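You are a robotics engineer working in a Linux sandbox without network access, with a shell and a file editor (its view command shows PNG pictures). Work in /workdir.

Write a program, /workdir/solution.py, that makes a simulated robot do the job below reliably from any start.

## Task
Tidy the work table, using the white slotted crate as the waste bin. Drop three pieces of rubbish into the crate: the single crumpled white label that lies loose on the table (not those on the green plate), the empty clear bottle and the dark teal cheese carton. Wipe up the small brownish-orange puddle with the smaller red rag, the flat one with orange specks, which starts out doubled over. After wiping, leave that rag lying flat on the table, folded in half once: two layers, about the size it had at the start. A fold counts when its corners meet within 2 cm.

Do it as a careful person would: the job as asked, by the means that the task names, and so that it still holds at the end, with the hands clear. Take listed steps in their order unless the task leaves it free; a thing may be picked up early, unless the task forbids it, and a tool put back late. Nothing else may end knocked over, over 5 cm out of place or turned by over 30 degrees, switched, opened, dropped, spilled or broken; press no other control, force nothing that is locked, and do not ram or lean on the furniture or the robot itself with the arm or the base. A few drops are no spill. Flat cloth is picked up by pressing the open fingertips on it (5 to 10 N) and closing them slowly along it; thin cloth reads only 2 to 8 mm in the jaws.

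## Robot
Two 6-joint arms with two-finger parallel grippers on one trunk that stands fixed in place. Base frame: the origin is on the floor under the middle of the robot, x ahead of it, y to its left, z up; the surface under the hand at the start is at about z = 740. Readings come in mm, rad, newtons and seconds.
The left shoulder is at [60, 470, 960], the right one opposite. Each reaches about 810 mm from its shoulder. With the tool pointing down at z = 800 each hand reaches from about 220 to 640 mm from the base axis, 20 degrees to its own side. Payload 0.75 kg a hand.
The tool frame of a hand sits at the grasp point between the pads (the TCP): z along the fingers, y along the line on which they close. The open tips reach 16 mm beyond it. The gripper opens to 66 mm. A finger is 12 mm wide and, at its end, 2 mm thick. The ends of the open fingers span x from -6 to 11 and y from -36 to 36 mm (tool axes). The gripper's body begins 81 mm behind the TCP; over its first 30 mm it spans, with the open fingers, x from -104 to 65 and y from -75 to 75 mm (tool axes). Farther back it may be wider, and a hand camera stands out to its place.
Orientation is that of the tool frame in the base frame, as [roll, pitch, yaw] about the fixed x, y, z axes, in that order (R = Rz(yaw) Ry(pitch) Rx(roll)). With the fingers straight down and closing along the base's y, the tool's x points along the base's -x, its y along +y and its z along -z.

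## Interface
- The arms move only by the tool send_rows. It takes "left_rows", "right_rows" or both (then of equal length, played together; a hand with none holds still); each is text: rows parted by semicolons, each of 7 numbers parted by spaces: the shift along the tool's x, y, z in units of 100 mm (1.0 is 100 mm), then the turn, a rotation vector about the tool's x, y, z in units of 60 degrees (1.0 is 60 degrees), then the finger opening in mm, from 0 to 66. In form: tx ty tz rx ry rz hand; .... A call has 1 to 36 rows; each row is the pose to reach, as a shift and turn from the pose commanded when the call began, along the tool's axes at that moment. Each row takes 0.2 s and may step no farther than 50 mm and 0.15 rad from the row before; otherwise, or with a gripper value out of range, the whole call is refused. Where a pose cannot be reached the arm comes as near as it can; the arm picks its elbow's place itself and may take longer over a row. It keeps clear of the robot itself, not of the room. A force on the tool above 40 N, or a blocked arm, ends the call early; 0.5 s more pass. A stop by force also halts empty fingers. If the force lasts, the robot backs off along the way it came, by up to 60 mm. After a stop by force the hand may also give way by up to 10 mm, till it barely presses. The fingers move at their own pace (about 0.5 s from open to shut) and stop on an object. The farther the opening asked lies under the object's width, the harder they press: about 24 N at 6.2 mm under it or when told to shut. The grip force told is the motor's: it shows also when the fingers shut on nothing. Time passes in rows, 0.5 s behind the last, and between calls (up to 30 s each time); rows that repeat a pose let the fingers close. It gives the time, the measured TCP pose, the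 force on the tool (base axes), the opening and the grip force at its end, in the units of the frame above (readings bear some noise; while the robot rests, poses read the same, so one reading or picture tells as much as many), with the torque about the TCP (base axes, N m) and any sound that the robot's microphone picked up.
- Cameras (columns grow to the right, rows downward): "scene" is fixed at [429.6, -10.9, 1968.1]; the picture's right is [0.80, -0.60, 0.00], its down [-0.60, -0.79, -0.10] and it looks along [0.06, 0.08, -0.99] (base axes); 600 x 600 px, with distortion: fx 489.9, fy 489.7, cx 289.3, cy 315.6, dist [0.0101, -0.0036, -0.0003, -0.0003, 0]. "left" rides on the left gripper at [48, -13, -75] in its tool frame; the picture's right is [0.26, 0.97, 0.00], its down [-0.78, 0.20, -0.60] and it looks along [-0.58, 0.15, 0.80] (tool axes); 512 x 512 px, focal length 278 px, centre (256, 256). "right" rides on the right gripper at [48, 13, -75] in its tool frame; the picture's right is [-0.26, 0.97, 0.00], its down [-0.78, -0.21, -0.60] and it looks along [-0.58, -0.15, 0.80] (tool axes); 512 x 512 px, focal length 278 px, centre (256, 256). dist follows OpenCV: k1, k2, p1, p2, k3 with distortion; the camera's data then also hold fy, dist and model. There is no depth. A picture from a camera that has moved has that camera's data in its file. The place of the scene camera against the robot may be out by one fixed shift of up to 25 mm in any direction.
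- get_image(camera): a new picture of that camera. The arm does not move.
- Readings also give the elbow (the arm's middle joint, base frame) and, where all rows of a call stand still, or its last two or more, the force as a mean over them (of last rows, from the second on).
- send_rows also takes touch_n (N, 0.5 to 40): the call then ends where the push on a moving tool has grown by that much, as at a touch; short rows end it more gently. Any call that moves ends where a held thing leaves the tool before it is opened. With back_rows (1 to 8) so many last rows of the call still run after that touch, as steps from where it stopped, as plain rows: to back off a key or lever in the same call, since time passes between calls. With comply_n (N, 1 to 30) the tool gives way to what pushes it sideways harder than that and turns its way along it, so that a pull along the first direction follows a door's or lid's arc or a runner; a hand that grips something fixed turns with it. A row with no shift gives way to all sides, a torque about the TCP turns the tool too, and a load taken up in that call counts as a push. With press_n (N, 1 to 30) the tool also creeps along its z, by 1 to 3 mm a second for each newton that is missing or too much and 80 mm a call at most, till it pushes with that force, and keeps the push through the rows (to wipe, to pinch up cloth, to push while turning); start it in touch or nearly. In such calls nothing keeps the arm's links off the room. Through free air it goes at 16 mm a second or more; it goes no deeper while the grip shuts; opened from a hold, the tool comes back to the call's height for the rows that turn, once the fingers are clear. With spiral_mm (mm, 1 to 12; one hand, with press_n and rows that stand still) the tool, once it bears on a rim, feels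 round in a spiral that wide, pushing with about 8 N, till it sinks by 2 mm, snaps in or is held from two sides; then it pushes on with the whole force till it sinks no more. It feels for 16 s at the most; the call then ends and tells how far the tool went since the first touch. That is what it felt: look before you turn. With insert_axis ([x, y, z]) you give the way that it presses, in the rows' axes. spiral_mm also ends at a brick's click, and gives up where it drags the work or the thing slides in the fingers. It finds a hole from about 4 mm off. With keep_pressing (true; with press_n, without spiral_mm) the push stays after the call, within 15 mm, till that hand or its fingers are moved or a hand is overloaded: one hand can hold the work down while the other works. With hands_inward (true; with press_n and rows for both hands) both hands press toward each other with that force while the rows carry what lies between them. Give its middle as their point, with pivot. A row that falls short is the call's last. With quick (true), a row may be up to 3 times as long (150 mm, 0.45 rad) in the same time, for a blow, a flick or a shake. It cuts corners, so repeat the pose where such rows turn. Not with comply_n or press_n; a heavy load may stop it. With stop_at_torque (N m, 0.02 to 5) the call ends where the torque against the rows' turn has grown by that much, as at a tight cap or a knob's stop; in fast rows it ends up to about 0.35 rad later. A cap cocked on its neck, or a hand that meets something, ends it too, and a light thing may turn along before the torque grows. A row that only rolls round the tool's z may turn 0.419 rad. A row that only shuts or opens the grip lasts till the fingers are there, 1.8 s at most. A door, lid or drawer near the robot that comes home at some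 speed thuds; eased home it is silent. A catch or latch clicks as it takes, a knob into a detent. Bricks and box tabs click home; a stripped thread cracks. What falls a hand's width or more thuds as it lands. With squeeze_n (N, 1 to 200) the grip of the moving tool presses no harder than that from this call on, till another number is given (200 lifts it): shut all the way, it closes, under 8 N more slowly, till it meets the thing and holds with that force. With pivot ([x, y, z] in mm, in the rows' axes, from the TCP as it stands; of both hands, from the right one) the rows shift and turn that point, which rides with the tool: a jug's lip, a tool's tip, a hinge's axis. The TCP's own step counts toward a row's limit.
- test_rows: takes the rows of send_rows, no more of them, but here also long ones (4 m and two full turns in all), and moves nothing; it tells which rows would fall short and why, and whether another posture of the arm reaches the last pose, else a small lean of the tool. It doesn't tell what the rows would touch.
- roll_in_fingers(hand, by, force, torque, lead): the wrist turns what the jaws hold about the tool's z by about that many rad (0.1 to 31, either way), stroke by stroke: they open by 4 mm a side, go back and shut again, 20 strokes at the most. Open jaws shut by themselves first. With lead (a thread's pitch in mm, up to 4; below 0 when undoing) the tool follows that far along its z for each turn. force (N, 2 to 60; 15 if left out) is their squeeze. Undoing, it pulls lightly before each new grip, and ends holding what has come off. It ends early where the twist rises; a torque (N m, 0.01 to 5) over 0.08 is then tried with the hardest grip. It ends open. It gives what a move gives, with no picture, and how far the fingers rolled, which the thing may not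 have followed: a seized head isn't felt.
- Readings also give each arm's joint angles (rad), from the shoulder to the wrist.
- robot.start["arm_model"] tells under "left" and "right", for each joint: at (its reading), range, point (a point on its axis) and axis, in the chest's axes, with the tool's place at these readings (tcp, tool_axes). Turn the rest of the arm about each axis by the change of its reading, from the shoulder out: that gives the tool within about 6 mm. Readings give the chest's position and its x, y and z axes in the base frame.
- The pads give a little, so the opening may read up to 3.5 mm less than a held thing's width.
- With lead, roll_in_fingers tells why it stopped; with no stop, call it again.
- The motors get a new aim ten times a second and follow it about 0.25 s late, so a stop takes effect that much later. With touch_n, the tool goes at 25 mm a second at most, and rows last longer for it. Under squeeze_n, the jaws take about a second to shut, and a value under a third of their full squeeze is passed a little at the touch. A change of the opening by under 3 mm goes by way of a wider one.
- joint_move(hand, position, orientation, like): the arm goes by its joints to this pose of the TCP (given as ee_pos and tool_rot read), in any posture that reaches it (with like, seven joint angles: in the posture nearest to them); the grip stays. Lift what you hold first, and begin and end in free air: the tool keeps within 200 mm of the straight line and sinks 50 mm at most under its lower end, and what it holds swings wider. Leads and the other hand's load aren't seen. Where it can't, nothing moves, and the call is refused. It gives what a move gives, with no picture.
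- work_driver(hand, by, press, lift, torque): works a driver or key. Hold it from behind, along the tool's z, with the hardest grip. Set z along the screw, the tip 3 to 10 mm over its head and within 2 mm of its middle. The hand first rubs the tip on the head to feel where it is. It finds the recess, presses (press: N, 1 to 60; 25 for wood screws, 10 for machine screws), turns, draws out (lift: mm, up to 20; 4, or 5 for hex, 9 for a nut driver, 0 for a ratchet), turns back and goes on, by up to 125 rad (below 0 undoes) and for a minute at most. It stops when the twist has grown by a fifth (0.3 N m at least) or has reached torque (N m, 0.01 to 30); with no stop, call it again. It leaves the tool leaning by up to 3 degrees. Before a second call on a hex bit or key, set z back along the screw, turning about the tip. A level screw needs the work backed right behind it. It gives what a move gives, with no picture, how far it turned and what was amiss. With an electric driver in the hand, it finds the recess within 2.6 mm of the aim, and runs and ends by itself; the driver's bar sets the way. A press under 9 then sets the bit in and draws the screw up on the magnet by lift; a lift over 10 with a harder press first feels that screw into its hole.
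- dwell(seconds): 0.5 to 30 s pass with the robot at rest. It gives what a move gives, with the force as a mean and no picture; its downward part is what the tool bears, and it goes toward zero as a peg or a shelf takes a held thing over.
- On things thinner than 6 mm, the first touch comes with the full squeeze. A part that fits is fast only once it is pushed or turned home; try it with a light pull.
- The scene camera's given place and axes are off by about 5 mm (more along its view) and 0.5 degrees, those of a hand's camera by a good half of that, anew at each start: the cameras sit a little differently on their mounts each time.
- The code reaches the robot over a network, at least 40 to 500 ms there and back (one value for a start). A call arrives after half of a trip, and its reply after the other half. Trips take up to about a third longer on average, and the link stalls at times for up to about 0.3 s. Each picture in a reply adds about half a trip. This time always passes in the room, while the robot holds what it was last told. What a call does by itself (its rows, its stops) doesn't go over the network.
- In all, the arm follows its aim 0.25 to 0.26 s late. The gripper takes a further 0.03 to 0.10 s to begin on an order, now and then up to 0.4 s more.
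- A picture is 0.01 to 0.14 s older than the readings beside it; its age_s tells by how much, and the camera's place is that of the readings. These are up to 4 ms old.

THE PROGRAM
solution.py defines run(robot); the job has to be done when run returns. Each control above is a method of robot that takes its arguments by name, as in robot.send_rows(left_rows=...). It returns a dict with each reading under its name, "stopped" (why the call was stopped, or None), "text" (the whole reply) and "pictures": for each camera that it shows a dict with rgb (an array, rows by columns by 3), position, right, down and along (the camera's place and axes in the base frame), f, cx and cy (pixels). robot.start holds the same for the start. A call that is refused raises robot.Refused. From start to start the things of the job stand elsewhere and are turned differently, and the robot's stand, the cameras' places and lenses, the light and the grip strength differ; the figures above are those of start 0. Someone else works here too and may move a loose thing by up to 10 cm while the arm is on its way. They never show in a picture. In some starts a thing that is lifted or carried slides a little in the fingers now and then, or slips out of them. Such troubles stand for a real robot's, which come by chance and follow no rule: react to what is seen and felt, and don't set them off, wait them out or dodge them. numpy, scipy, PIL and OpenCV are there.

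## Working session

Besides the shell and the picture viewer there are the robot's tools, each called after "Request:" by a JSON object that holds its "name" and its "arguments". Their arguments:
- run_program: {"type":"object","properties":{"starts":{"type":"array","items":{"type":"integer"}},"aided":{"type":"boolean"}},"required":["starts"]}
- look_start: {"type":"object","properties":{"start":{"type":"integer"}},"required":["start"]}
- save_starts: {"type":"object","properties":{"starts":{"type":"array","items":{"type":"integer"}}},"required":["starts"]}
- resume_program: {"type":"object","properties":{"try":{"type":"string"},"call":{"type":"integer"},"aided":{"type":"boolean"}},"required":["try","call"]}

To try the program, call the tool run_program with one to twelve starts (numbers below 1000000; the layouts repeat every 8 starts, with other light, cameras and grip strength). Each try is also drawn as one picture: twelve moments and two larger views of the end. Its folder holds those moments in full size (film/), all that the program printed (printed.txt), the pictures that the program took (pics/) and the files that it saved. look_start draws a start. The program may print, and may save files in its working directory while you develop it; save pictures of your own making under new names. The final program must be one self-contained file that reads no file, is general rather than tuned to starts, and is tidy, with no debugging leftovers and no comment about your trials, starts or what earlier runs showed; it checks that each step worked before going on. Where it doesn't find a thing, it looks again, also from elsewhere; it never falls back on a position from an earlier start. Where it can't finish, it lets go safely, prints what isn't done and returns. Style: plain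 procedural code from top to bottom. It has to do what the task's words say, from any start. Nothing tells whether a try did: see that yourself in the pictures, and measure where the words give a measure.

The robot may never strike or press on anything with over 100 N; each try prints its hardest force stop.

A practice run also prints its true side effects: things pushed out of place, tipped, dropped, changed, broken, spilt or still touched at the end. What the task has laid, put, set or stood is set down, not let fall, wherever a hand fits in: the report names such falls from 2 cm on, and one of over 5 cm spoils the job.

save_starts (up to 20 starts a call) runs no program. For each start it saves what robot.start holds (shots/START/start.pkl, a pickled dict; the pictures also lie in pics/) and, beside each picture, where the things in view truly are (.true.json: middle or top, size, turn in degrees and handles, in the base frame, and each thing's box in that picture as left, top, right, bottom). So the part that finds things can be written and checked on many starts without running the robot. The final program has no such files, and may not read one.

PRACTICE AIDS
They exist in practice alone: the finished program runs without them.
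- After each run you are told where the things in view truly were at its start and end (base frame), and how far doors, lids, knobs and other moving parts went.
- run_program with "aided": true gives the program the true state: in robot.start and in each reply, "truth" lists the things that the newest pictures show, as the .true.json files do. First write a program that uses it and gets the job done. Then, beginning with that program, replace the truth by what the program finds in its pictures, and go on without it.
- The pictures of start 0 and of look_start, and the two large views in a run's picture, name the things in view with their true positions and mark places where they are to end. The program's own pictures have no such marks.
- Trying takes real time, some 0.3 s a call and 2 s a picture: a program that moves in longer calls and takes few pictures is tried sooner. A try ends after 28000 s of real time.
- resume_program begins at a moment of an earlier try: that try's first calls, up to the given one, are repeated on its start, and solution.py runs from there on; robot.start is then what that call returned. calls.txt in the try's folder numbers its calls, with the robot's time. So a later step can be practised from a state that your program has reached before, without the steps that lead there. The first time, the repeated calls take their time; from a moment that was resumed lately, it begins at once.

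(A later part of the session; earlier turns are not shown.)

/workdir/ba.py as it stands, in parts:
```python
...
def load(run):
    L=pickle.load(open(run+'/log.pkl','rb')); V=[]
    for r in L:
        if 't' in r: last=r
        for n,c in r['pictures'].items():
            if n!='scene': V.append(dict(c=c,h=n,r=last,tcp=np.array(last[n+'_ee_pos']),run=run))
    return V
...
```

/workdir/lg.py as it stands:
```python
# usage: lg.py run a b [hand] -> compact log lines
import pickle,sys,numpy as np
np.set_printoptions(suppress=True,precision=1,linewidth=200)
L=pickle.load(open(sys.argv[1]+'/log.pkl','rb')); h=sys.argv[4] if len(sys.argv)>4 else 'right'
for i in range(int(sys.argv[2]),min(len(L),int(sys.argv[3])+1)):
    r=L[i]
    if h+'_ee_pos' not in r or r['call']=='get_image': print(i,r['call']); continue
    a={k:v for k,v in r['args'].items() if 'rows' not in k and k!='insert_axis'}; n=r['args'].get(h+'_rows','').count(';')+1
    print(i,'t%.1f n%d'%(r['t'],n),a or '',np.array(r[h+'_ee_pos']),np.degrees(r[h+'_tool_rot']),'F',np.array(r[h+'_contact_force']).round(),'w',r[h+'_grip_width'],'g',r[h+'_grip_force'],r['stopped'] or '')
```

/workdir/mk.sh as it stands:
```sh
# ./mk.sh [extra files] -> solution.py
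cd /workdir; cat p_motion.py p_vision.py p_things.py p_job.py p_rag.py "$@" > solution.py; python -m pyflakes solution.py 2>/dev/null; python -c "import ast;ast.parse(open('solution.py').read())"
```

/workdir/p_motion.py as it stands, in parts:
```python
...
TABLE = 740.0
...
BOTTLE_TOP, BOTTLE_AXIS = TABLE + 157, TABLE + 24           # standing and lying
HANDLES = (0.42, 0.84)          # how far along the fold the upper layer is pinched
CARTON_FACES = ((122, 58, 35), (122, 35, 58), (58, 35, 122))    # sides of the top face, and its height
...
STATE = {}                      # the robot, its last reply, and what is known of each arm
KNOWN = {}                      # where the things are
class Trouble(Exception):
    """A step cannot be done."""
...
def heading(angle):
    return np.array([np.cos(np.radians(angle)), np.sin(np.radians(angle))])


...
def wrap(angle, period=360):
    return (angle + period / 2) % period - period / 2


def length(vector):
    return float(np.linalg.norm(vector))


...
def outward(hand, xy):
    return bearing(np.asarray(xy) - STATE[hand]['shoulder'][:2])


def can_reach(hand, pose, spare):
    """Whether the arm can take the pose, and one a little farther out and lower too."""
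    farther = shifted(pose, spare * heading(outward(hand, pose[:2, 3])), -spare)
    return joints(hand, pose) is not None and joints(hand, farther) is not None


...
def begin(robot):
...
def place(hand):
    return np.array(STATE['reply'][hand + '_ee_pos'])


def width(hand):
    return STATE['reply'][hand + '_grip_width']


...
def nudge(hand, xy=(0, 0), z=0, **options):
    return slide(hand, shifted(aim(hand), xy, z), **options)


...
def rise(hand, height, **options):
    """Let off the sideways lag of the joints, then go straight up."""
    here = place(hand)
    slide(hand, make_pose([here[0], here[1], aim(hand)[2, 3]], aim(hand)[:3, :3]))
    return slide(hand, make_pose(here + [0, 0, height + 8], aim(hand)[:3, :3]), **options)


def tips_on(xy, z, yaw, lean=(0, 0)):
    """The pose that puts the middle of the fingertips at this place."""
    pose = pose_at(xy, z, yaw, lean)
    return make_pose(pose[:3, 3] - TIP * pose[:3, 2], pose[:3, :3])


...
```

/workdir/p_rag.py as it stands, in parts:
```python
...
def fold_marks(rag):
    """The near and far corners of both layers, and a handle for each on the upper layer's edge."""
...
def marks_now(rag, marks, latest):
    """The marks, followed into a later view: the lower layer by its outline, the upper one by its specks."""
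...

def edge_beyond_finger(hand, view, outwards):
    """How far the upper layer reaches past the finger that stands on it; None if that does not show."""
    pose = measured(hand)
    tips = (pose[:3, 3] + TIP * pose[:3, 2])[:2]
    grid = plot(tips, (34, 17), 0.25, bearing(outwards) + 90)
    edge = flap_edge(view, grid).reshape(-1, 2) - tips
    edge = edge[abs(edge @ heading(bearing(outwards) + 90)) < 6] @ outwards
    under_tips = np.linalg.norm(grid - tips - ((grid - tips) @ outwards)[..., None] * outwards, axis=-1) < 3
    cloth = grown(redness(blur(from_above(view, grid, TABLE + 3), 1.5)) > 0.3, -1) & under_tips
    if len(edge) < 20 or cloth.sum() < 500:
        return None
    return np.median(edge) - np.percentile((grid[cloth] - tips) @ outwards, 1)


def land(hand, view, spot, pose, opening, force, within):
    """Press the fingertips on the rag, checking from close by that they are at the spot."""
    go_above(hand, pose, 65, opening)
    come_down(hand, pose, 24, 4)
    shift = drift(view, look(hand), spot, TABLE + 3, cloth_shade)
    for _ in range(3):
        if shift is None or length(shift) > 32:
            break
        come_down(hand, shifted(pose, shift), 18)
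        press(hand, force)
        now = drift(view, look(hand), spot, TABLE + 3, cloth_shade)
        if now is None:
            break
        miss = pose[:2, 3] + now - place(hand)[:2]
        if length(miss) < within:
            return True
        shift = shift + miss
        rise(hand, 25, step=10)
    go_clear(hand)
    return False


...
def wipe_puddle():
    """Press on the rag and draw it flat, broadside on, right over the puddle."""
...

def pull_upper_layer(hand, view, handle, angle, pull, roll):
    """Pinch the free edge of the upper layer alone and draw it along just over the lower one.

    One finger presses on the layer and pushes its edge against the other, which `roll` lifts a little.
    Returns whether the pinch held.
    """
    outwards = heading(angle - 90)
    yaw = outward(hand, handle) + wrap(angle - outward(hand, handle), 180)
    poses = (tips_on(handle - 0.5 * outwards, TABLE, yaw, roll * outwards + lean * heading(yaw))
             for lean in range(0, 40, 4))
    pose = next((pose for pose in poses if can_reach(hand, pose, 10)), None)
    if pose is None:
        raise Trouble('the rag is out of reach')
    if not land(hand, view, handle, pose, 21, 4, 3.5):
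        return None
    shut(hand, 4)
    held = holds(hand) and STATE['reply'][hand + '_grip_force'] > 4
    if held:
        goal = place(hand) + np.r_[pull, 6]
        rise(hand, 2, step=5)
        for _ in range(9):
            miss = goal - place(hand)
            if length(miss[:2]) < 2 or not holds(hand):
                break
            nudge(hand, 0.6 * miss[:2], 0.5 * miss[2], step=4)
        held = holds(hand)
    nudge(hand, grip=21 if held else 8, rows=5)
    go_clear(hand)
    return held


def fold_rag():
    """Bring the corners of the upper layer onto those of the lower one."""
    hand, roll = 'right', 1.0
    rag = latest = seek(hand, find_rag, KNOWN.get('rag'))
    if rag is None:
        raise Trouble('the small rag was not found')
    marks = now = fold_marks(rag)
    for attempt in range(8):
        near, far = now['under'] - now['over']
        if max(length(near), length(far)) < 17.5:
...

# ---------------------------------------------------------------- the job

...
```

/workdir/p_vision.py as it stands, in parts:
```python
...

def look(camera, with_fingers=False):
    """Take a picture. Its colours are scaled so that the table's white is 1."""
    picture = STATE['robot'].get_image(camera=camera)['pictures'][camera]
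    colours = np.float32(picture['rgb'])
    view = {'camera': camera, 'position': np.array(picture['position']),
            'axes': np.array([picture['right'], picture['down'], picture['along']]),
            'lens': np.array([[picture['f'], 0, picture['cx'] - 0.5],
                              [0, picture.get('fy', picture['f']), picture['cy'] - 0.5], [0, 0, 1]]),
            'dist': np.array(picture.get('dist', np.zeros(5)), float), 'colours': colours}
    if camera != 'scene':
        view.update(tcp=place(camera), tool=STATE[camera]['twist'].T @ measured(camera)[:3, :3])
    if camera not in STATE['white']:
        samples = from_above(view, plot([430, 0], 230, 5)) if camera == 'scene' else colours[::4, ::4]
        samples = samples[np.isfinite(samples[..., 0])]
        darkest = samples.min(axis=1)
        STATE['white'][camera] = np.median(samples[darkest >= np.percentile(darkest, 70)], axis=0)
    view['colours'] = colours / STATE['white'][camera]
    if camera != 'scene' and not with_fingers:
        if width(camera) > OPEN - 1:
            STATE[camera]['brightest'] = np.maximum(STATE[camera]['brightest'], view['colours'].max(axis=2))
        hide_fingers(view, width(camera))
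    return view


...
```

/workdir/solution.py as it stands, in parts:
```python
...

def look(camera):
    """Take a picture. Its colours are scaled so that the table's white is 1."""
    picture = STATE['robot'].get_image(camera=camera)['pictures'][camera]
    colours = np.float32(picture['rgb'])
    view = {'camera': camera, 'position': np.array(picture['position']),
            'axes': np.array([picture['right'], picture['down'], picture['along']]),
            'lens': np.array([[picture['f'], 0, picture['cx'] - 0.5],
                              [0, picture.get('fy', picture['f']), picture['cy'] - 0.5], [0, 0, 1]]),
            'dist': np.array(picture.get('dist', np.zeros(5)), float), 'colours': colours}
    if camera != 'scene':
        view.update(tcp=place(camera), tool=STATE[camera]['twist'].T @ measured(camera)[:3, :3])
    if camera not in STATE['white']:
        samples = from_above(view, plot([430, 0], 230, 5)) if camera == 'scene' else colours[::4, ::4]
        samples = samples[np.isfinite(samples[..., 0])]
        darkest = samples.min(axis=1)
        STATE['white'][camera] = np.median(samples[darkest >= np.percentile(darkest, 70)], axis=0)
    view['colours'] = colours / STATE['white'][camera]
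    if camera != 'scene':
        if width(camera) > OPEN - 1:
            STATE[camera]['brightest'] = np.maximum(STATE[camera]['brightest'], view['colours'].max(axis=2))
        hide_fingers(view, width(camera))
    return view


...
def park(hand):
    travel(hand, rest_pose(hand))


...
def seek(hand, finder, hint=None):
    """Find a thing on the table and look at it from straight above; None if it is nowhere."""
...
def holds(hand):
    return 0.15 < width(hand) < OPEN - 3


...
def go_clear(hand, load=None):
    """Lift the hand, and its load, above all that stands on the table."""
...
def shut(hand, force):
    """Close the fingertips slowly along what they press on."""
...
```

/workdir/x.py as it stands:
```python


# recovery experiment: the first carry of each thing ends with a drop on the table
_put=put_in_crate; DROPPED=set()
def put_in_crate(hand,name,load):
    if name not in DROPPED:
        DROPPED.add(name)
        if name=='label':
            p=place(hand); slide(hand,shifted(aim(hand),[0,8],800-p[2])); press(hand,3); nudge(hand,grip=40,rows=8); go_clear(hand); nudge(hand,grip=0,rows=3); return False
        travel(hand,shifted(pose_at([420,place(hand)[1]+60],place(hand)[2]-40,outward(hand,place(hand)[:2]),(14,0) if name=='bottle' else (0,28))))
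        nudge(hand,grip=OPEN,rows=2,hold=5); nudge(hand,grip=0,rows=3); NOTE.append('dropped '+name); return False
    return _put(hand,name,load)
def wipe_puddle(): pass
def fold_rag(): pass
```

```bash
cd /workdir && for s in 18 20 21 24; do echo == $s; grep -E "shows_in_crate|!|pull_upper|marks_now|fold_marks|shut\(right|put_in" runs/023_start$s/note.txt | cut -c1-170; done
```

```text
== 18
66 t139 put_in_crate(left label) -> True [662 260 754]
68 t141 shows_in_crate(left find_label) -> True 
88 t176 put_in_crate(left bottle) -> True [764 284 769]
90 t178 shows_in_crate(left find_bottle) -> True 
110 t215 put_in_crate(left carton) -> True [685 297 780]
112 t217 shows_in_crate(left find_carton) -> False 
144 t270 fold_marks() -> seen [23. 34.] TRUE [ 21.  -8.  13. -30.] = [23. 33.] top 751 open 0.67
162 t302 shut(right 4) -> None at [ 300.9 -164.7  759.1] w 2.2 g 23.7
172 t315 pull_upper_layer(right) -> True TRUE [ 17. -12.  19. -27.] = [21. 34.] top 761 open 0.62
174 t318 marks_now() -> seen [25. 26.] TRUE [ 17. -12.  19. -27.] = [21. 34.] top 761 open 0.62
193 t355 shut(right 4) -> None at [ 291.5 -176.1  759. ] w 2.2 g 24.1
202 t367 pull_upper_layer(right) -> True TRUE [ 18. -12.  25. -28.] = [21. 37.] top 761 open 0.61
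204 t370 marks_now() -> seen [27. 21.] TRUE [ 18. -12.  25. -28.] = [21. 37.] top 761 open 0.61
223 t406 shut(right 4) -> None at [ 286.6 -183.4  758.7] w 2.2 g 24.2
232 t418 pull_upper_layer(right) -> True TRUE [ 16. -12.  28. -25.] = [20. 37.] top 760 open 0.59
234 t421 marks_now() -> seen [30. 21.] TRUE [ 16. -12.  28. -25.] = [20. 37.] top 760 open 0.59
253 t457 shut(right 4) -> None at [ 281.8 -189.   758.1] w 2.5 g 19.3
262 t470 pull_upper_layer(right) -> True TRUE [ 17. -11.  30. -24.] = [20. 39.] top 760 open 0.59
264 t473 marks_now() -> seen [41. 31.] TRUE [ 17. -11.  30. -24.] = [20. 39.] top 760 open 0.59
286 t512 shut(right 4) -> None at [ 277.  -199.3  758. ] w 2.9 g 23.9
295 t525 pull_upper_layer(right) -> True TRUE [ 17. -11.  33. -20.] = [20. 39.] top 760 open 0.56
297 t528 marks_now() -> seen [47. 28.] TRUE [ 17. -11.  33. -20.] = [20. 39.] top 760 open 0.56
315 t562 shut(right 4) -> None at [ 263.  -207.3  758. ] w 2.9 g 22.4
  ! 320 out of reach
  ! 321 out of reach
  ! 322 out of reach
  ! 323 out of reach
  ! 324 out of reach
  ! 325 out of reach
  ! 326 out of reach
330 t581 pull_upper_layer(right) -> True TRUE [ 15. -14.  37. -16.] = [21. 41.] top 762 open 0.53
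332 t583 marks_now() -> seen [53. 32.] TRUE [ 15. -14.  37. -16.] = [21. 41.] top 762 open 0.53
  ! 335 out of reach
344 t608 shut(right 4) -> None at [ 264.4 -212.9  758.3] w 1.8 g 17.1
  ! 348 out of reach
  ! 349 out of reach
  ! 350 out of reach
  ! 351 out of reach
  ! 352 out of reach
  ! 353 out of reach
  ! 354 out of reach
  ! 355 out of reach
359 t628 pull_upper_layer(right) -> True TRUE [ 11. -18.  37. -19.] = [21. 42.] top 758 open 0.55
361 t631 marks_now() -> seen [60. 46.] TRUE [ 11. -18.  37. -19.] = [21. 42.] top 758 open 0.55
== 20
  ! 38 stopped in row 4 (left hand): the held thing left the tool; the commanded pose is now the 
73 t140 put_in_crate(left label) -> True [637 353 751]
75 t141 shows_in_crate(left find_label) -> True 
  ! 95 stopped in row 6 (left hand): the force on the tool passed its limit at 40 N (the readings
97 t180 put_in_crate(left bottle) -> True [681 454 769]
99 t182 shows_in_crate(left find_bottle) -> True 
  ! 121 stopped in row 5 (left hand): the force on the tool passed its limit at 40 N (the readings
  ! 123 stopped in row 5 (left hand): the force on the tool passed its limit at 40 N (the readings
123 t226 put_in_crate(left carton) -> True [746 296 762]
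125 t228 shows_in_crate(left find_carton) -> True 
167 t292 fold_marks() -> seen [24. 35.] TRUE [ 21.  -8.  13. -30.] = [23. 33.] top 751 open 0.69
177 t311 shut(right 4) -> None at [311.7 -64.7 759.6] w 1.2 g 33.2
186 t326 pull_upper_layer(right) -> True TRUE [  8. -14.  -6.   4.] = [16.  9.] top 756 open 0.6
188 t329 marks_now() -> seen [40. 13.] TRUE [  8. -14.  -6.   4.] = [16.  9.] top 756 open 0.6
207 t363 shut(right 4) -> None at [300.1 -76.7 759.4] w 1.6 g 33.3
216 t375 pull_upper_layer(right) -> True TRUE [  8. -11.  -7.   4.] = [14.  9.] top 756 open 0.59
218 t378 marks_now() -> seen [40. 14.] TRUE [  8. -11.  -7.   4.] = [14.  9.] top 756 open 0.59
230 t402 shut(right 4) -> None at [297.6 -84.2 759.4] w 1.8 g 33.1
238 t413 pull_upper_layer(right) -> True TRUE [  8. -14.  -5.   4.] = [17.  8.] top 757 open 0.57
240 t416 marks_now() -> seen [39. 26.] TRUE [  8. -14.  -5.   4.] = [17.  8.] top 757 open 0.57
250 t436 shut(right 4) -> None at [296.2 -91.1 759.3] w 2.1 g 32.7
258 t447 pull_upper_layer(right) -> True TRUE [  8. -12.   1.   4.] = [17.  6.] top 762 open 0.52
260 t450 marks_now() -> seen [39. 24.] TRUE [  8. -12.   1.   4.] = [17.  6.] top 762 open 0.52
288 t493 pull_upper_layer(right) -> None TRUE [ 10. -14.   8.   6.] = [17. 10.] top 757 open 0.55
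290 t496 marks_now() -> seen [20. 19.] TRUE [ 10. -14.   8.   6.] = [17. 10.] top 757 open 0.55
300 t516 shut(right 4) -> None at [ 303.2 -109.4  759. ] w 2.3 g 33.4
309 t534 pull_upper_layer(right) -> True TRUE [  4. -20.   7.   8.] = [20. 11.] top 766 open 0.52
311 t536 marks_now() -> seen [18. 35.] TRUE [  4. -20.   7.   8.] = [20. 11.] top 766 open 0.52
332 t570 pull_upper_layer(right) -> None TRUE [  3. -22.  11.   9.] = [22. 14.] top 759 open 0.54
334 t573 marks_now() -> seen [20. 29.] TRUE [  3. -22.  11.   9.] = [22. 14.] top 759 open 0.54
== 21
  ! 35 stopped in row 6 (left hand): the held thing left the tool; the commanded pose is now the 
  ! 38 stopped in row 6 (left hand): the held thing left the tool; the commanded pose is now the 
  ! 88 stopped in row 4 (left hand): the force on the tool passed its limit at 40 N (the readings
  ! 90 stopped in row 8 (left hand): the force on the tool passed its limit at 40 N (the readings
90 t169 put_in_crate(left label) -> True [668 348 752]
92 t171 shows_in_crate(left find_label) -> True 
  ! 115 stopped in row 10 (left hand): the force on the tool passed its limit at 40 N (the reading
  ! 117 stopped in row 5 (left hand): the force on the tool passed its limit at 40 N (the readings
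117 t214 put_in_crate(left bottle) -> True [778 396 822]
  ! 118 stopped in row 3 (left hand): the force on the tool passed its limit at 40 N (the readings
  ! 119 stopped in row 3 (left hand): the force on the tool passed its limit at 40 N (the readings
121 t218 shows_in_crate(left find_bottle) -> True 
146 t260 put_in_crate(left carton) -> True [581 287 774]
148 t261 shows_in_crate(left find_carton) -> False 
182 t312 fold_marks() -> seen [22. 34.] TRUE [ 21.  -8.  15. -31.] = [23. 34.] top 751 open 0.67
217 t363 pull_upper_layer(right) -> None TRUE [ 19.  -9.  12. -30.] = [21. 32.] top 751 open 0.67
219 t366 marks_now() -> seen [20. 32.] TRUE [ 19.  -9.  12. -30.] = [21. 32.] top 751 open 0.67
238 t402 shut(right 4) -> None at [ 296.3 -205.4  758.1] w 1.5 g 22.7
247 t413 pull_upper_layer(right) -> True TRUE [10. -9.  1. -2.] = [14.  5.] top 756 open 0.6
249 t416 marks_now() -> seen [14.  3.] TRUE [10. -9.  1. -2.] = [14.  5.] top 756 open 0.6
== 24
48 t86 put_in_crate(left label) -> True [764 387 755]
50 t87 shows_in_crate(left find_label) -> True 
72 t123 put_in_crate(left bottle) -> True [710 249 769]
74 t124 shows_in_crate(left find_bottle) -> True 
  ! 87 stopped in row 8 (left hand): the held thing left the tool; the commanded pose is now the 
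87 t146 put_in_crate(left carton) -> False [318 105 757]
89 t149 shows_in_crate(left find_carton) -> False 
113 t190 put_in_crate(left carton) -> True [858 445 762]
115 t192 shows_in_crate(left find_carton) -> True 
147 t239 fold_marks() -> seen [23. 34.] TRUE [ 21.  -9.  14. -30.] = [23. 33.] top 751 open 0.68
158 t258 shut(right 4) -> None at [ 312.9 -219.1  758.6] w 1.8 g 32.0
167 t270 pull_upper_layer(right) -> True TRUE [ 19. -10.  19. -31.] = [22. 36.] top 760 open 0.63
169 t273 marks_now() -> seen [25. 33.] TRUE [ 19. -10.  19. -31.] = [22. 36.] top 760 open 0.63
180 t295 shut(right 4) -> None at [ 303.3 -228.3  758.6] w 1.8 g 31.6
189 t306 pull_upper_layer(right) -> True TRUE [ 19. -10.  24. -29.] = [22. 38.] top 759 open 0.6
191 t309 marks_now() -> seen [25. 22.] TRUE [ 19. -10.  24. -29.] = [22. 38.] top 759 open 0.6
224 t359 pull_upper_layer(right) -> None TRUE [ 19.  -9.  19. -32.] = [21. 37.] top 751 open 0.65
226 t362 marks_now() -> seen [22. 32.] TRUE [ 19.  -9.  19. -32.] = [21. 37.] top 751 open 0.65
253 t405 shut(right 4) -> None at [ 279.  -234.9  758.6] w 1.8 g 31.6
262 t416 pull_upper_layer(right) -> True TRUE [ 17. -11.  23. -31.] = [21. 39.] top 756 open 0.61
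264 t419 marks_now() -> seen [34. 40.] TRUE [ 17. -11.  23. -31.] = [21. 39.] top 756 open 0.61
274 t438 shut(right 4) -> None at [ 280.4 -246.9  758.9] w 2.2 g 31.8
283 t450 pull_upper_layer(right) -> True TRUE [ 18.  -9.  34. -25.] = [21. 44.] top 763 open 0.55
285 t453 marks_now() -> seen [50. 39.] TRUE [ 18.  -9.  34. -25.] = [21. 44.] top 763 open 0.55
315 t498 pull_upper_layer(right) -> None TRUE [ 17. -12.  23. -31.] = [21. 39.] top 753 open 0.62
317 t501 marks_now() -> seen [39. 42.] TRUE [ 17. -12.  23. -31.] = [21. 39.] top 753 open 0.62
328 t527 shut(right 4) -> None at [ 265.8 -247.6  758.6] w 2.9 g 9.3
337 t538 pull_upper_layer(right) -> True TRUE [ 20. -13.  31. -31.] = [24. 45.] top 759 open 0.59
339 t541 marks_now() -> seen [53. 45.] TRUE [ 20. -13.  31. -31.] = [24. 45.] top 759 open 0.59
```

View /workdir/v/a.png

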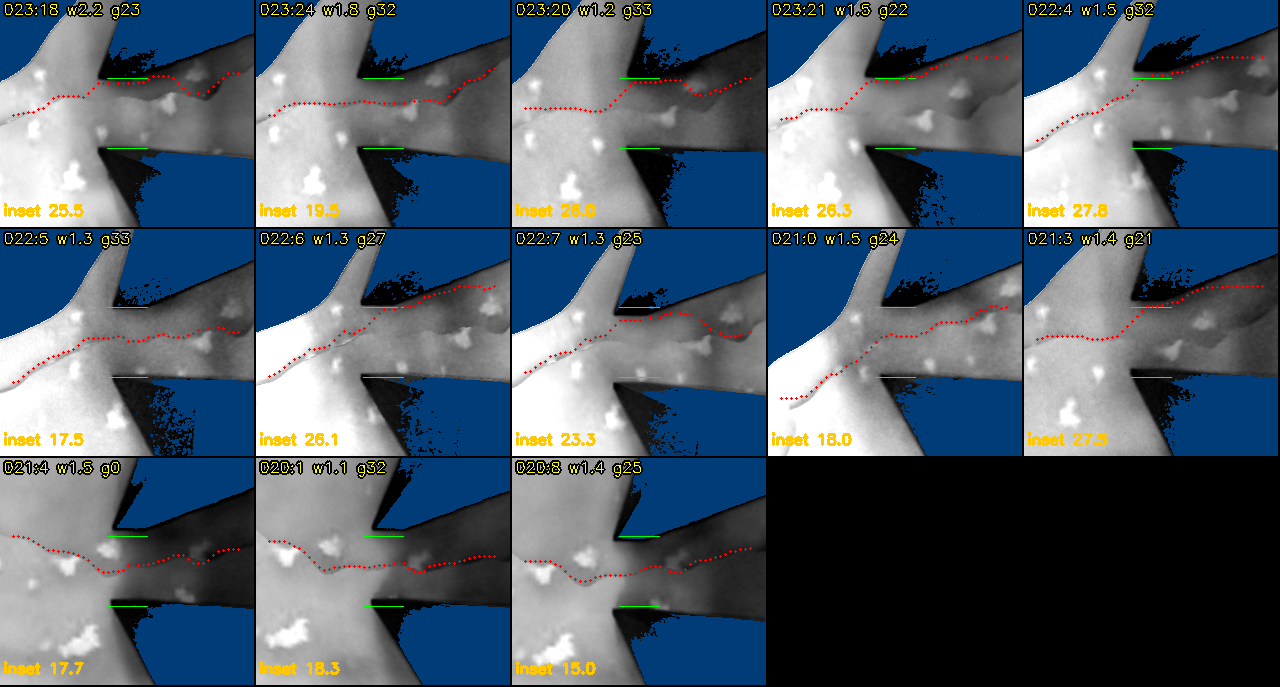

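```bash
cd /workdir; grep -nE "shut|pull_upper" runs/021_start4/note.txt | head; python3 fp.py runs/021_start4 | cut -c1-150 | head -12; python3 - <<'E'
import pickle
for run in ['021_start4','023_start24']:
    L=pickle.load(open('/workdir/runs/%s/log.pkl'%run,'rb'))
    I=[i for i,r in enumerate(L) if 'press_n' in r['args'] and 'right_rows' in r['args'] and float(r['args']['right_rows'].split()[-1])==0 and float(r['args']['right_rows'].split(';')[0].split()[-1])>5][0]
    print(run,I); print(L[I]['text'][:900])
    import os; os.system('python3 /workdir/lg.py /workdir/runs/%s %d %d'%(run,I-5,I+3))
E
```

```text
15:50 t86 shut(right 3) -> None at [337.2 -73.2 759.4] w 1.5
25:82 t142 shut(right 3) -> None at [ 398.6 -118.1  759. ] w 1.5
021_start4 50 at [117.  31.] w 1.5 path 0,8,1 0,3,8 2,-2,13 1,-4,13 -1,1,6 -5,9,0 -4,10,4 -3,10,6 -5,13,8 -8,14,8 -11,17,7
     shut [ 1. -2.  0.  1.  2.  4.  0.  2.] z [0. 3. 4. 0.] top 750.0
     pull [ 1. -2. -2.  2. -0. 11.  0.  2.] z [0. 3. 4. 0.] top 752.0
     free [ 1. -2. -2.  2. -0. 11.  0.  2.] z [0. 3. 4. 0.] top 752.0
021_start4 82 at [187.  60.] w 1.5 path -1,8,2 1,2,10 1,-1,12 2,-4,12 0,0,6 -5,10,0 -4,13,0 -2,11,6 -2,15,9 -5,19,9
     shut [ 0. -2.  2. -1. -1.  8. -2.  7.] z [0. 3. 4. 0.] top 752.0
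     pull [  3. -12.   4.  -9.  -4.  23.  -8.  18.] z [0. 3. 4. 0.] top 752.0
     free [  3. -12.   4.  -9.  -4.  23.  -8.  18.] z [0. 3. 4. 0.] top 752.0
45 t71.1 n2  [319.2 -80.8 799.6] [-177.4   -0.2  163.6] F [ 8. 12. -6.] w 21.1 g 0.0 
46 t72.6 n4  [333.9 -76.3 774.1] [-178.1    0.   163.4] F [ -8. -12.   5.] w 21.1 g 0.0 
47 t75.1 n8 {'press_n': 3} [335.2 -75.2 759.8] [-178.4    0.1  163.4] F [ -9. -12.  10.] w 20.7 g 0.1 
48 t77.4 n8 {'press_n': 3} [335.6 -74.7 759.8] [-178.5    0.1  163.4] F [ -8. -10.   9.] w 20.7 g 0.1 
49 get_image
50 t85.8 n11 {'press_n': 3} [337.2 -73.2 759.4] [-178.7    0.3  163.5] F [-3. -3.  9.] w 1.5 g 0.0 
51 t86.7 n1  [337.3 -73.3 759.4] [-178.8    0.2  163.7] F [1. 5. 8.] w 1.5 g 0.0 
52 t88.4 n5  [335.8 -81.2 760.6] [-176.8   -0.3  163.6] F [ 5.  8. -8.] w 0.0 g 25.6 
53 t89.3 n1  [336.6 -76.4 767.2] [-176.7   -0.3  163.6] F [-2. -5. -6.] w 0.0 g 25.8 
153 t248.2 n4  [ 309.2 -223.   773.5] [ 179.6   -0.8 -177.2] F [-8. -7.  5.] w 21.2 g 0.0 
154 t250.4 n8 {'press_n': 4} [ 310.5 -222.1  760.1] [ 179.4   -0.7 -177.2] F [-5. -5.  5.] w 21.2 g 0.1 
155 t252.6 n8 {'press_n': 4} [ 311.5 -221.3  758.5] [ 179.2   -0.5 -177.2] F [-4. -4. 10.] w 20.9 g 0.0 
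156 t254.8 n8 {'press_n': 4} [ 311.7 -221.1  758.4] [ 179.2   -0.5 -177.1] F [-5. -5. 11.] w 20.9 g 0.1 
157 get_image
158 t258.5 n11 {'press_n': 4} [ 312.9 -219.1  758.6] [ 178.7   -0.5 -177.3] F [-6. -4. 10.] w 1.8 g 32.0 
159 t259.3 n1  [ 313.4 -215.7  758.5] [ 178.9   -0.5 -177.4] F [ -7. -12.  12.] w 1.4 g 31.4 
160 t261.1 n6  [ 307.7 -219.4  769.2] [-179.7   -2.  -177.4] F [  2.   0. -10.] w 1.4 g 32.5 
161 t262.3 n3  [ 303.6 -223.4  769. ] [-179.8   -1.9 -177.4] F [ 9.  8. -7.] w 1.4 g 32.0 
021_start4 50
t: 85.8
left_ee_pos: [308.5, 539.9, 1021.0]
left_tool_rot: [-3.135, 0.0, -2.88]
left_contact_force: [0.6, 0.1, 0.0]
left_mean force: [1.29, 0.33, -0.13]
left_torque: [0.01, -0.01, 0.01]
left_grip_width: 65.9
left_grip_force: 0.1
left_joint angles: [-0.279, -0.323, 0.0, 2.037, 0.007, 1.429, -0.019]
left_elbow: [23.1, 458.9, 1263.1]
right_ee_pos: [337.2, -73.2, 759.4]
right_tool_rot: [-3.119, 0.005, 2.854]
right_contact_force: [-2.7, -3.1, 8.6]
right_mean force: [-3.63, -4.48, 8.67]
right_torque: [0.04, -0.04, 0.07]
right_grip_width: 1.5
right_grip_force: 0.0
right_joint angles: [0.965, 0.749, 0.0, 1.464, -0.014, 0.946, 1.26]
right_elbow: [200.8, -266.0, 1139.1]
right joints allow a turn about the tool's z of: [1.745, -4.189]
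chest position: [-0.1, -0.0, 959.7]
chest axes: [[1.0, 0.0, 0.0001], [0.0, 1.0, 0.0], [-0.0001, 0.0, 1.0]]
023_start24 158
t: 258.5
left_ee_pos: [309.1, 539.9, 1012.3]
left_tool_rot: [-3.119, -0.017, -2.878]
left_contact_force: [2.1, 0.9, -0.3]
left_mean force: [2.06, 0.68, -0.38]
left_torque: [0.0, -0.02, 0.03]
left_grip_width: 64.1
left_grip_force: 0.1
left_joint angles: [-0.29, -0.305, 0.0, 2.051, 0.023, 1.414, -0.031]
left_elbow: [27.9, 459.9, 1264.2]
right_ee_pos: [312.9, -219.1, 758.6]
right_tool_rot: [3.119, -0.009, -3.095]
right_contact_force: [-5.9, -4.1, 9.5]
right_mean force: [-6.2, -4.54, 9.93]
right_torque: [0.16, -0.2, 0.03]
right_grip_width: 1.8
right_grip_force: 32.0
right_joint angles: [0.77, 0.447, 0.0, 2.087, 0.04, 0.599, 0.688]
right_elbow: [192.1, -342.2, 1204.9]
right joints allow a turn about the tool's z of: [2.269, -3.665]
chest position: [-0.2, 0.0, 960.0]
chest axes: [[1.0, 0.0, 0.0001], [0.0, 1.0, 0.0], [-0.0001, 0.0, 1.0]]
```

```bash
cd /workdir && cat tm.py; python3 fp.py runs/023_start20 | head -4 | cut -c1-170; python3 tm.py runs/023_start20 2>&1 | head -20
```

```text
# usage: tm.py run... -> test fold_marks / marks_now against the true corners
from off import *
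def states(run):
    W=[(i,v,T,dict(STATE['right'])) for i,v,T in replay(run,'right') if v['tcp'][2]>900 and 'small rag' in T]
    c0=np.array(W[0][2]['small rag']['centre']); K=[]
    for i,v,T,arm in W:
        t=T['small rag']; c=np.array(t['own_corners'])
        if length(np.array(t['centre'])-c0)<100: continue
        STATE['right']=arm; r=find_rag(v,np.array(t['centre'][:2]),230)
        if not r: continue
        r=dict(r[0],view=v,i=i,true=c,top=t['top_z'],arm=arm)
        if K and abs(c-K[-1]['true']).max()<2.5: K[-1]=r
        else: K.append(r)
    return K
if __name__=='__main__':
  for run in sys.argv[1:]:
    K=states(run); first=K[0]
    for r in K:
        c=r['true']; STATE['right']=r['arm']
        if r is first: marks=now=fold_marks(r)
        else: now=marks_now(first,marks,r)
        g=in_rag(first,now['over']-now['under']+first['origin']).ravel(); tg=in_rag(first,(c[[1,2]]-c[[0,3]])[:,:2]+first['origin']).ravel()
        print(run[5:],r['i'],'seen',g.round(),np.hypot(g[::2],g[1::2]).round(),'true',tg.round(),np.hypot(tg[::2],tg[1::2]).round())
023_start20 177 at [92. 32.] w 1.2 path 0,6,3 -5,10,6 -9,12,7 -12,12,6
     shut [ 5.  9.  5. 10.  0.  2.  0.  0.] z [7. 9. 4. 0.] top 754.0
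     pull [  6.  16.  -7.  14. -20.  35.   0.   0.] z [4. 3. 4. 0.] top 759.0
     free [  4.  13. -10.   7. -20.  35.   0.   0.] z [3. 3. 4. 0.] top 756.0
023_start20 167 seen [ 23.  -6.  15. -33.] [24. 36.] true [ 21.  -9.  12. -31.] [22. 33.]
023_start20 188 seen [ 11. -12.  -9.   8.] [16. 12.] true [  7. -15.  -6.   5.] [16.  8.]
023_start20 218 seen [ 10. -12.  -8.   9.] [16. 12.] true [  5. -13.  -6.   5.] [14.  8.]
023_start20 240 seen [  8. -14. -15.  21.] [17. 26.] true [  3. -16.  -4.   5.] [17.  6.]
023_start20 260 seen [16. -4. -9. 20.] [17. 22.] true [  3. -14.   3.   3.] [14.  4.]
023_start20 290 seen [ 12. -14.  -5.  18.] [19. 19.] true [  1. -17.   9.   1.] [17.  9.]
023_start20 311 seen [ 11. -12. -16.  30.] [17. 34.] true [ -6. -19.  10.   4.] [20. 11.]
023_start20 334 seen [ 12. -13. -10.  25.] [18. 27.] true [ -9. -21.  14.   2.] [22. 14.]
```

```bash
cd /workdir && cp p_rag.py old2_p_rag.py && python3 - <<'E'
s=open('p_rag.py').read()
a=s.index('def edge_beyond_finger'); b=s.index('def land(')
s=s[:a]+s[b:]
a=s.index('def pull_upper_layer'); b=s.index('# ---------------------------------------------------------------- the job')
s=s[:a]+'''def pull_upper_layer(hand, view, handle, angle, pull, roll):
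    """Pinch the free edge of the upper layer and draw it along just over the lower one.

    One finger presses on the layer and pushes its edge against the other, which `roll` lifts a little.
    Returns how many layers the pinch held, or None if the fingers could not be set on the edge.
    """
    outwards = heading(angle - 90)
    yaw = outward(hand, handle) + wrap(angle - outward(hand, handle), 180)
    poses = (tips_on(handle, TABLE, yaw, roll * outwards + lean * heading(yaw)) for lean in range(0, 40, 4))
    pose = next((pose for pose in poses if can_reach(hand, pose, 10)), None)
    if pose is None or not land(hand, view, handle, pose, 20, 3, 3):
        return None
    shut(hand, 3)
    layers = 0 if not holds(hand) or STATE['reply'][hand + '_grip_force'] < 4 else 1 if width(hand) < 1.75 else 2
    if layers == 1:
        goal = place(hand) + np.r_[pull, 6]
        rise(hand, 2, step=5)
        for _ in range(9):
            miss = goal - place(hand)
            if length(miss[:2]) < 2 or not holds(hand):
                break
            nudge(hand, 0.6 * miss[:2], 0.5 * miss[2], step=4)
        layers = int(holds(hand))
    nudge(hand, grip=20 if layers else 8, rows=5)
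    go_clear(hand)
    return layers


def fold_rag():
    """Bring the corners of the upper layer onto those of the lower one."""
    hand, roll, fresh = 'right', 5.5, list(range(len(HANDLES)))
    rag = latest = seek(hand, find_rag, KNOWN.get('rag'))
    if rag is None:
        raise Trouble('the small rag was not found')
    marks = now = fold_marks(rag)
    for attempt in range(12):
        near, far = now['under'] - now['over']
        if max(length(near), length(far)) < 19:
            return
        if not fresh:
            break
        which = fresh[0] if length(near) > 17 else max(fresh, key=HANDLES.__getitem__)
        gap = near + (far - near) * (HANDLES[which] - 0.13) / 0.83
        pull = 0.52 * (gap @ rag['along']) * rag['along'] + 0.85 * (gap @ rag['across']) * rag['across']
        layers = pull_upper_layer(hand, latest['view'], now['handles'][which], now['headings'][which], pull, roll)
        latest = seek(hand, find_rag, latest)
        if latest is None:
            raise Trouble('the small rag was not found again')
        now = marks_now(rag, marks, latest)
        if layers:                      # pinched again at its crease, the cloth comes up with both layers
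            fresh.remove(which)
            roll += 2 * (layers - 1)
        elif layers == 0:               # the edge went under the outer finger
            roll -= 2
    raise Trouble(f'the corners of the rag are {length(near):.0f} and {length(far):.0f} mm apart')


'''+s[b:]
open('p_rag.py','w').write(s)
s=open('p_motion.py').read()
s=s.replace("HANDLES = (0.42, 0.84)          # how far along the fold the upper layer is pinched","HANDLES = (0.43, 0.55, 0.31, 0.7, 0.84)     # how far along the fold the upper layer may be pinched")
open('p_motion.py','w').write(s)
s=open('p_vision.py').read()
s=s.replace("def look(camera, with_fingers=False):","def look(camera):").replace("if camera != 'scene' and not with_fingers:","if camera != 'scene':")
open('p_vision.py','w').write(s)
E
cp x.py x_recover.py
cat > x_rag.py <<'E'


def _run(robot):
    begin(robot); park('left')
    try:
        wipe_puddle(); fold_rag()
    except Trouble as t: print('TROUBLE',t)
    print([n.split('->')[1].split('TRUE')[0].strip()[-12:] for n in NOTE if 'pull_upper' in n or 'shut(' in n])
E
./mk.sh dbg.py x_rag.py; python3 -c "import ast;ast.parse(open('/workdir/solution.py').read())"
```

```text
(no output)
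```

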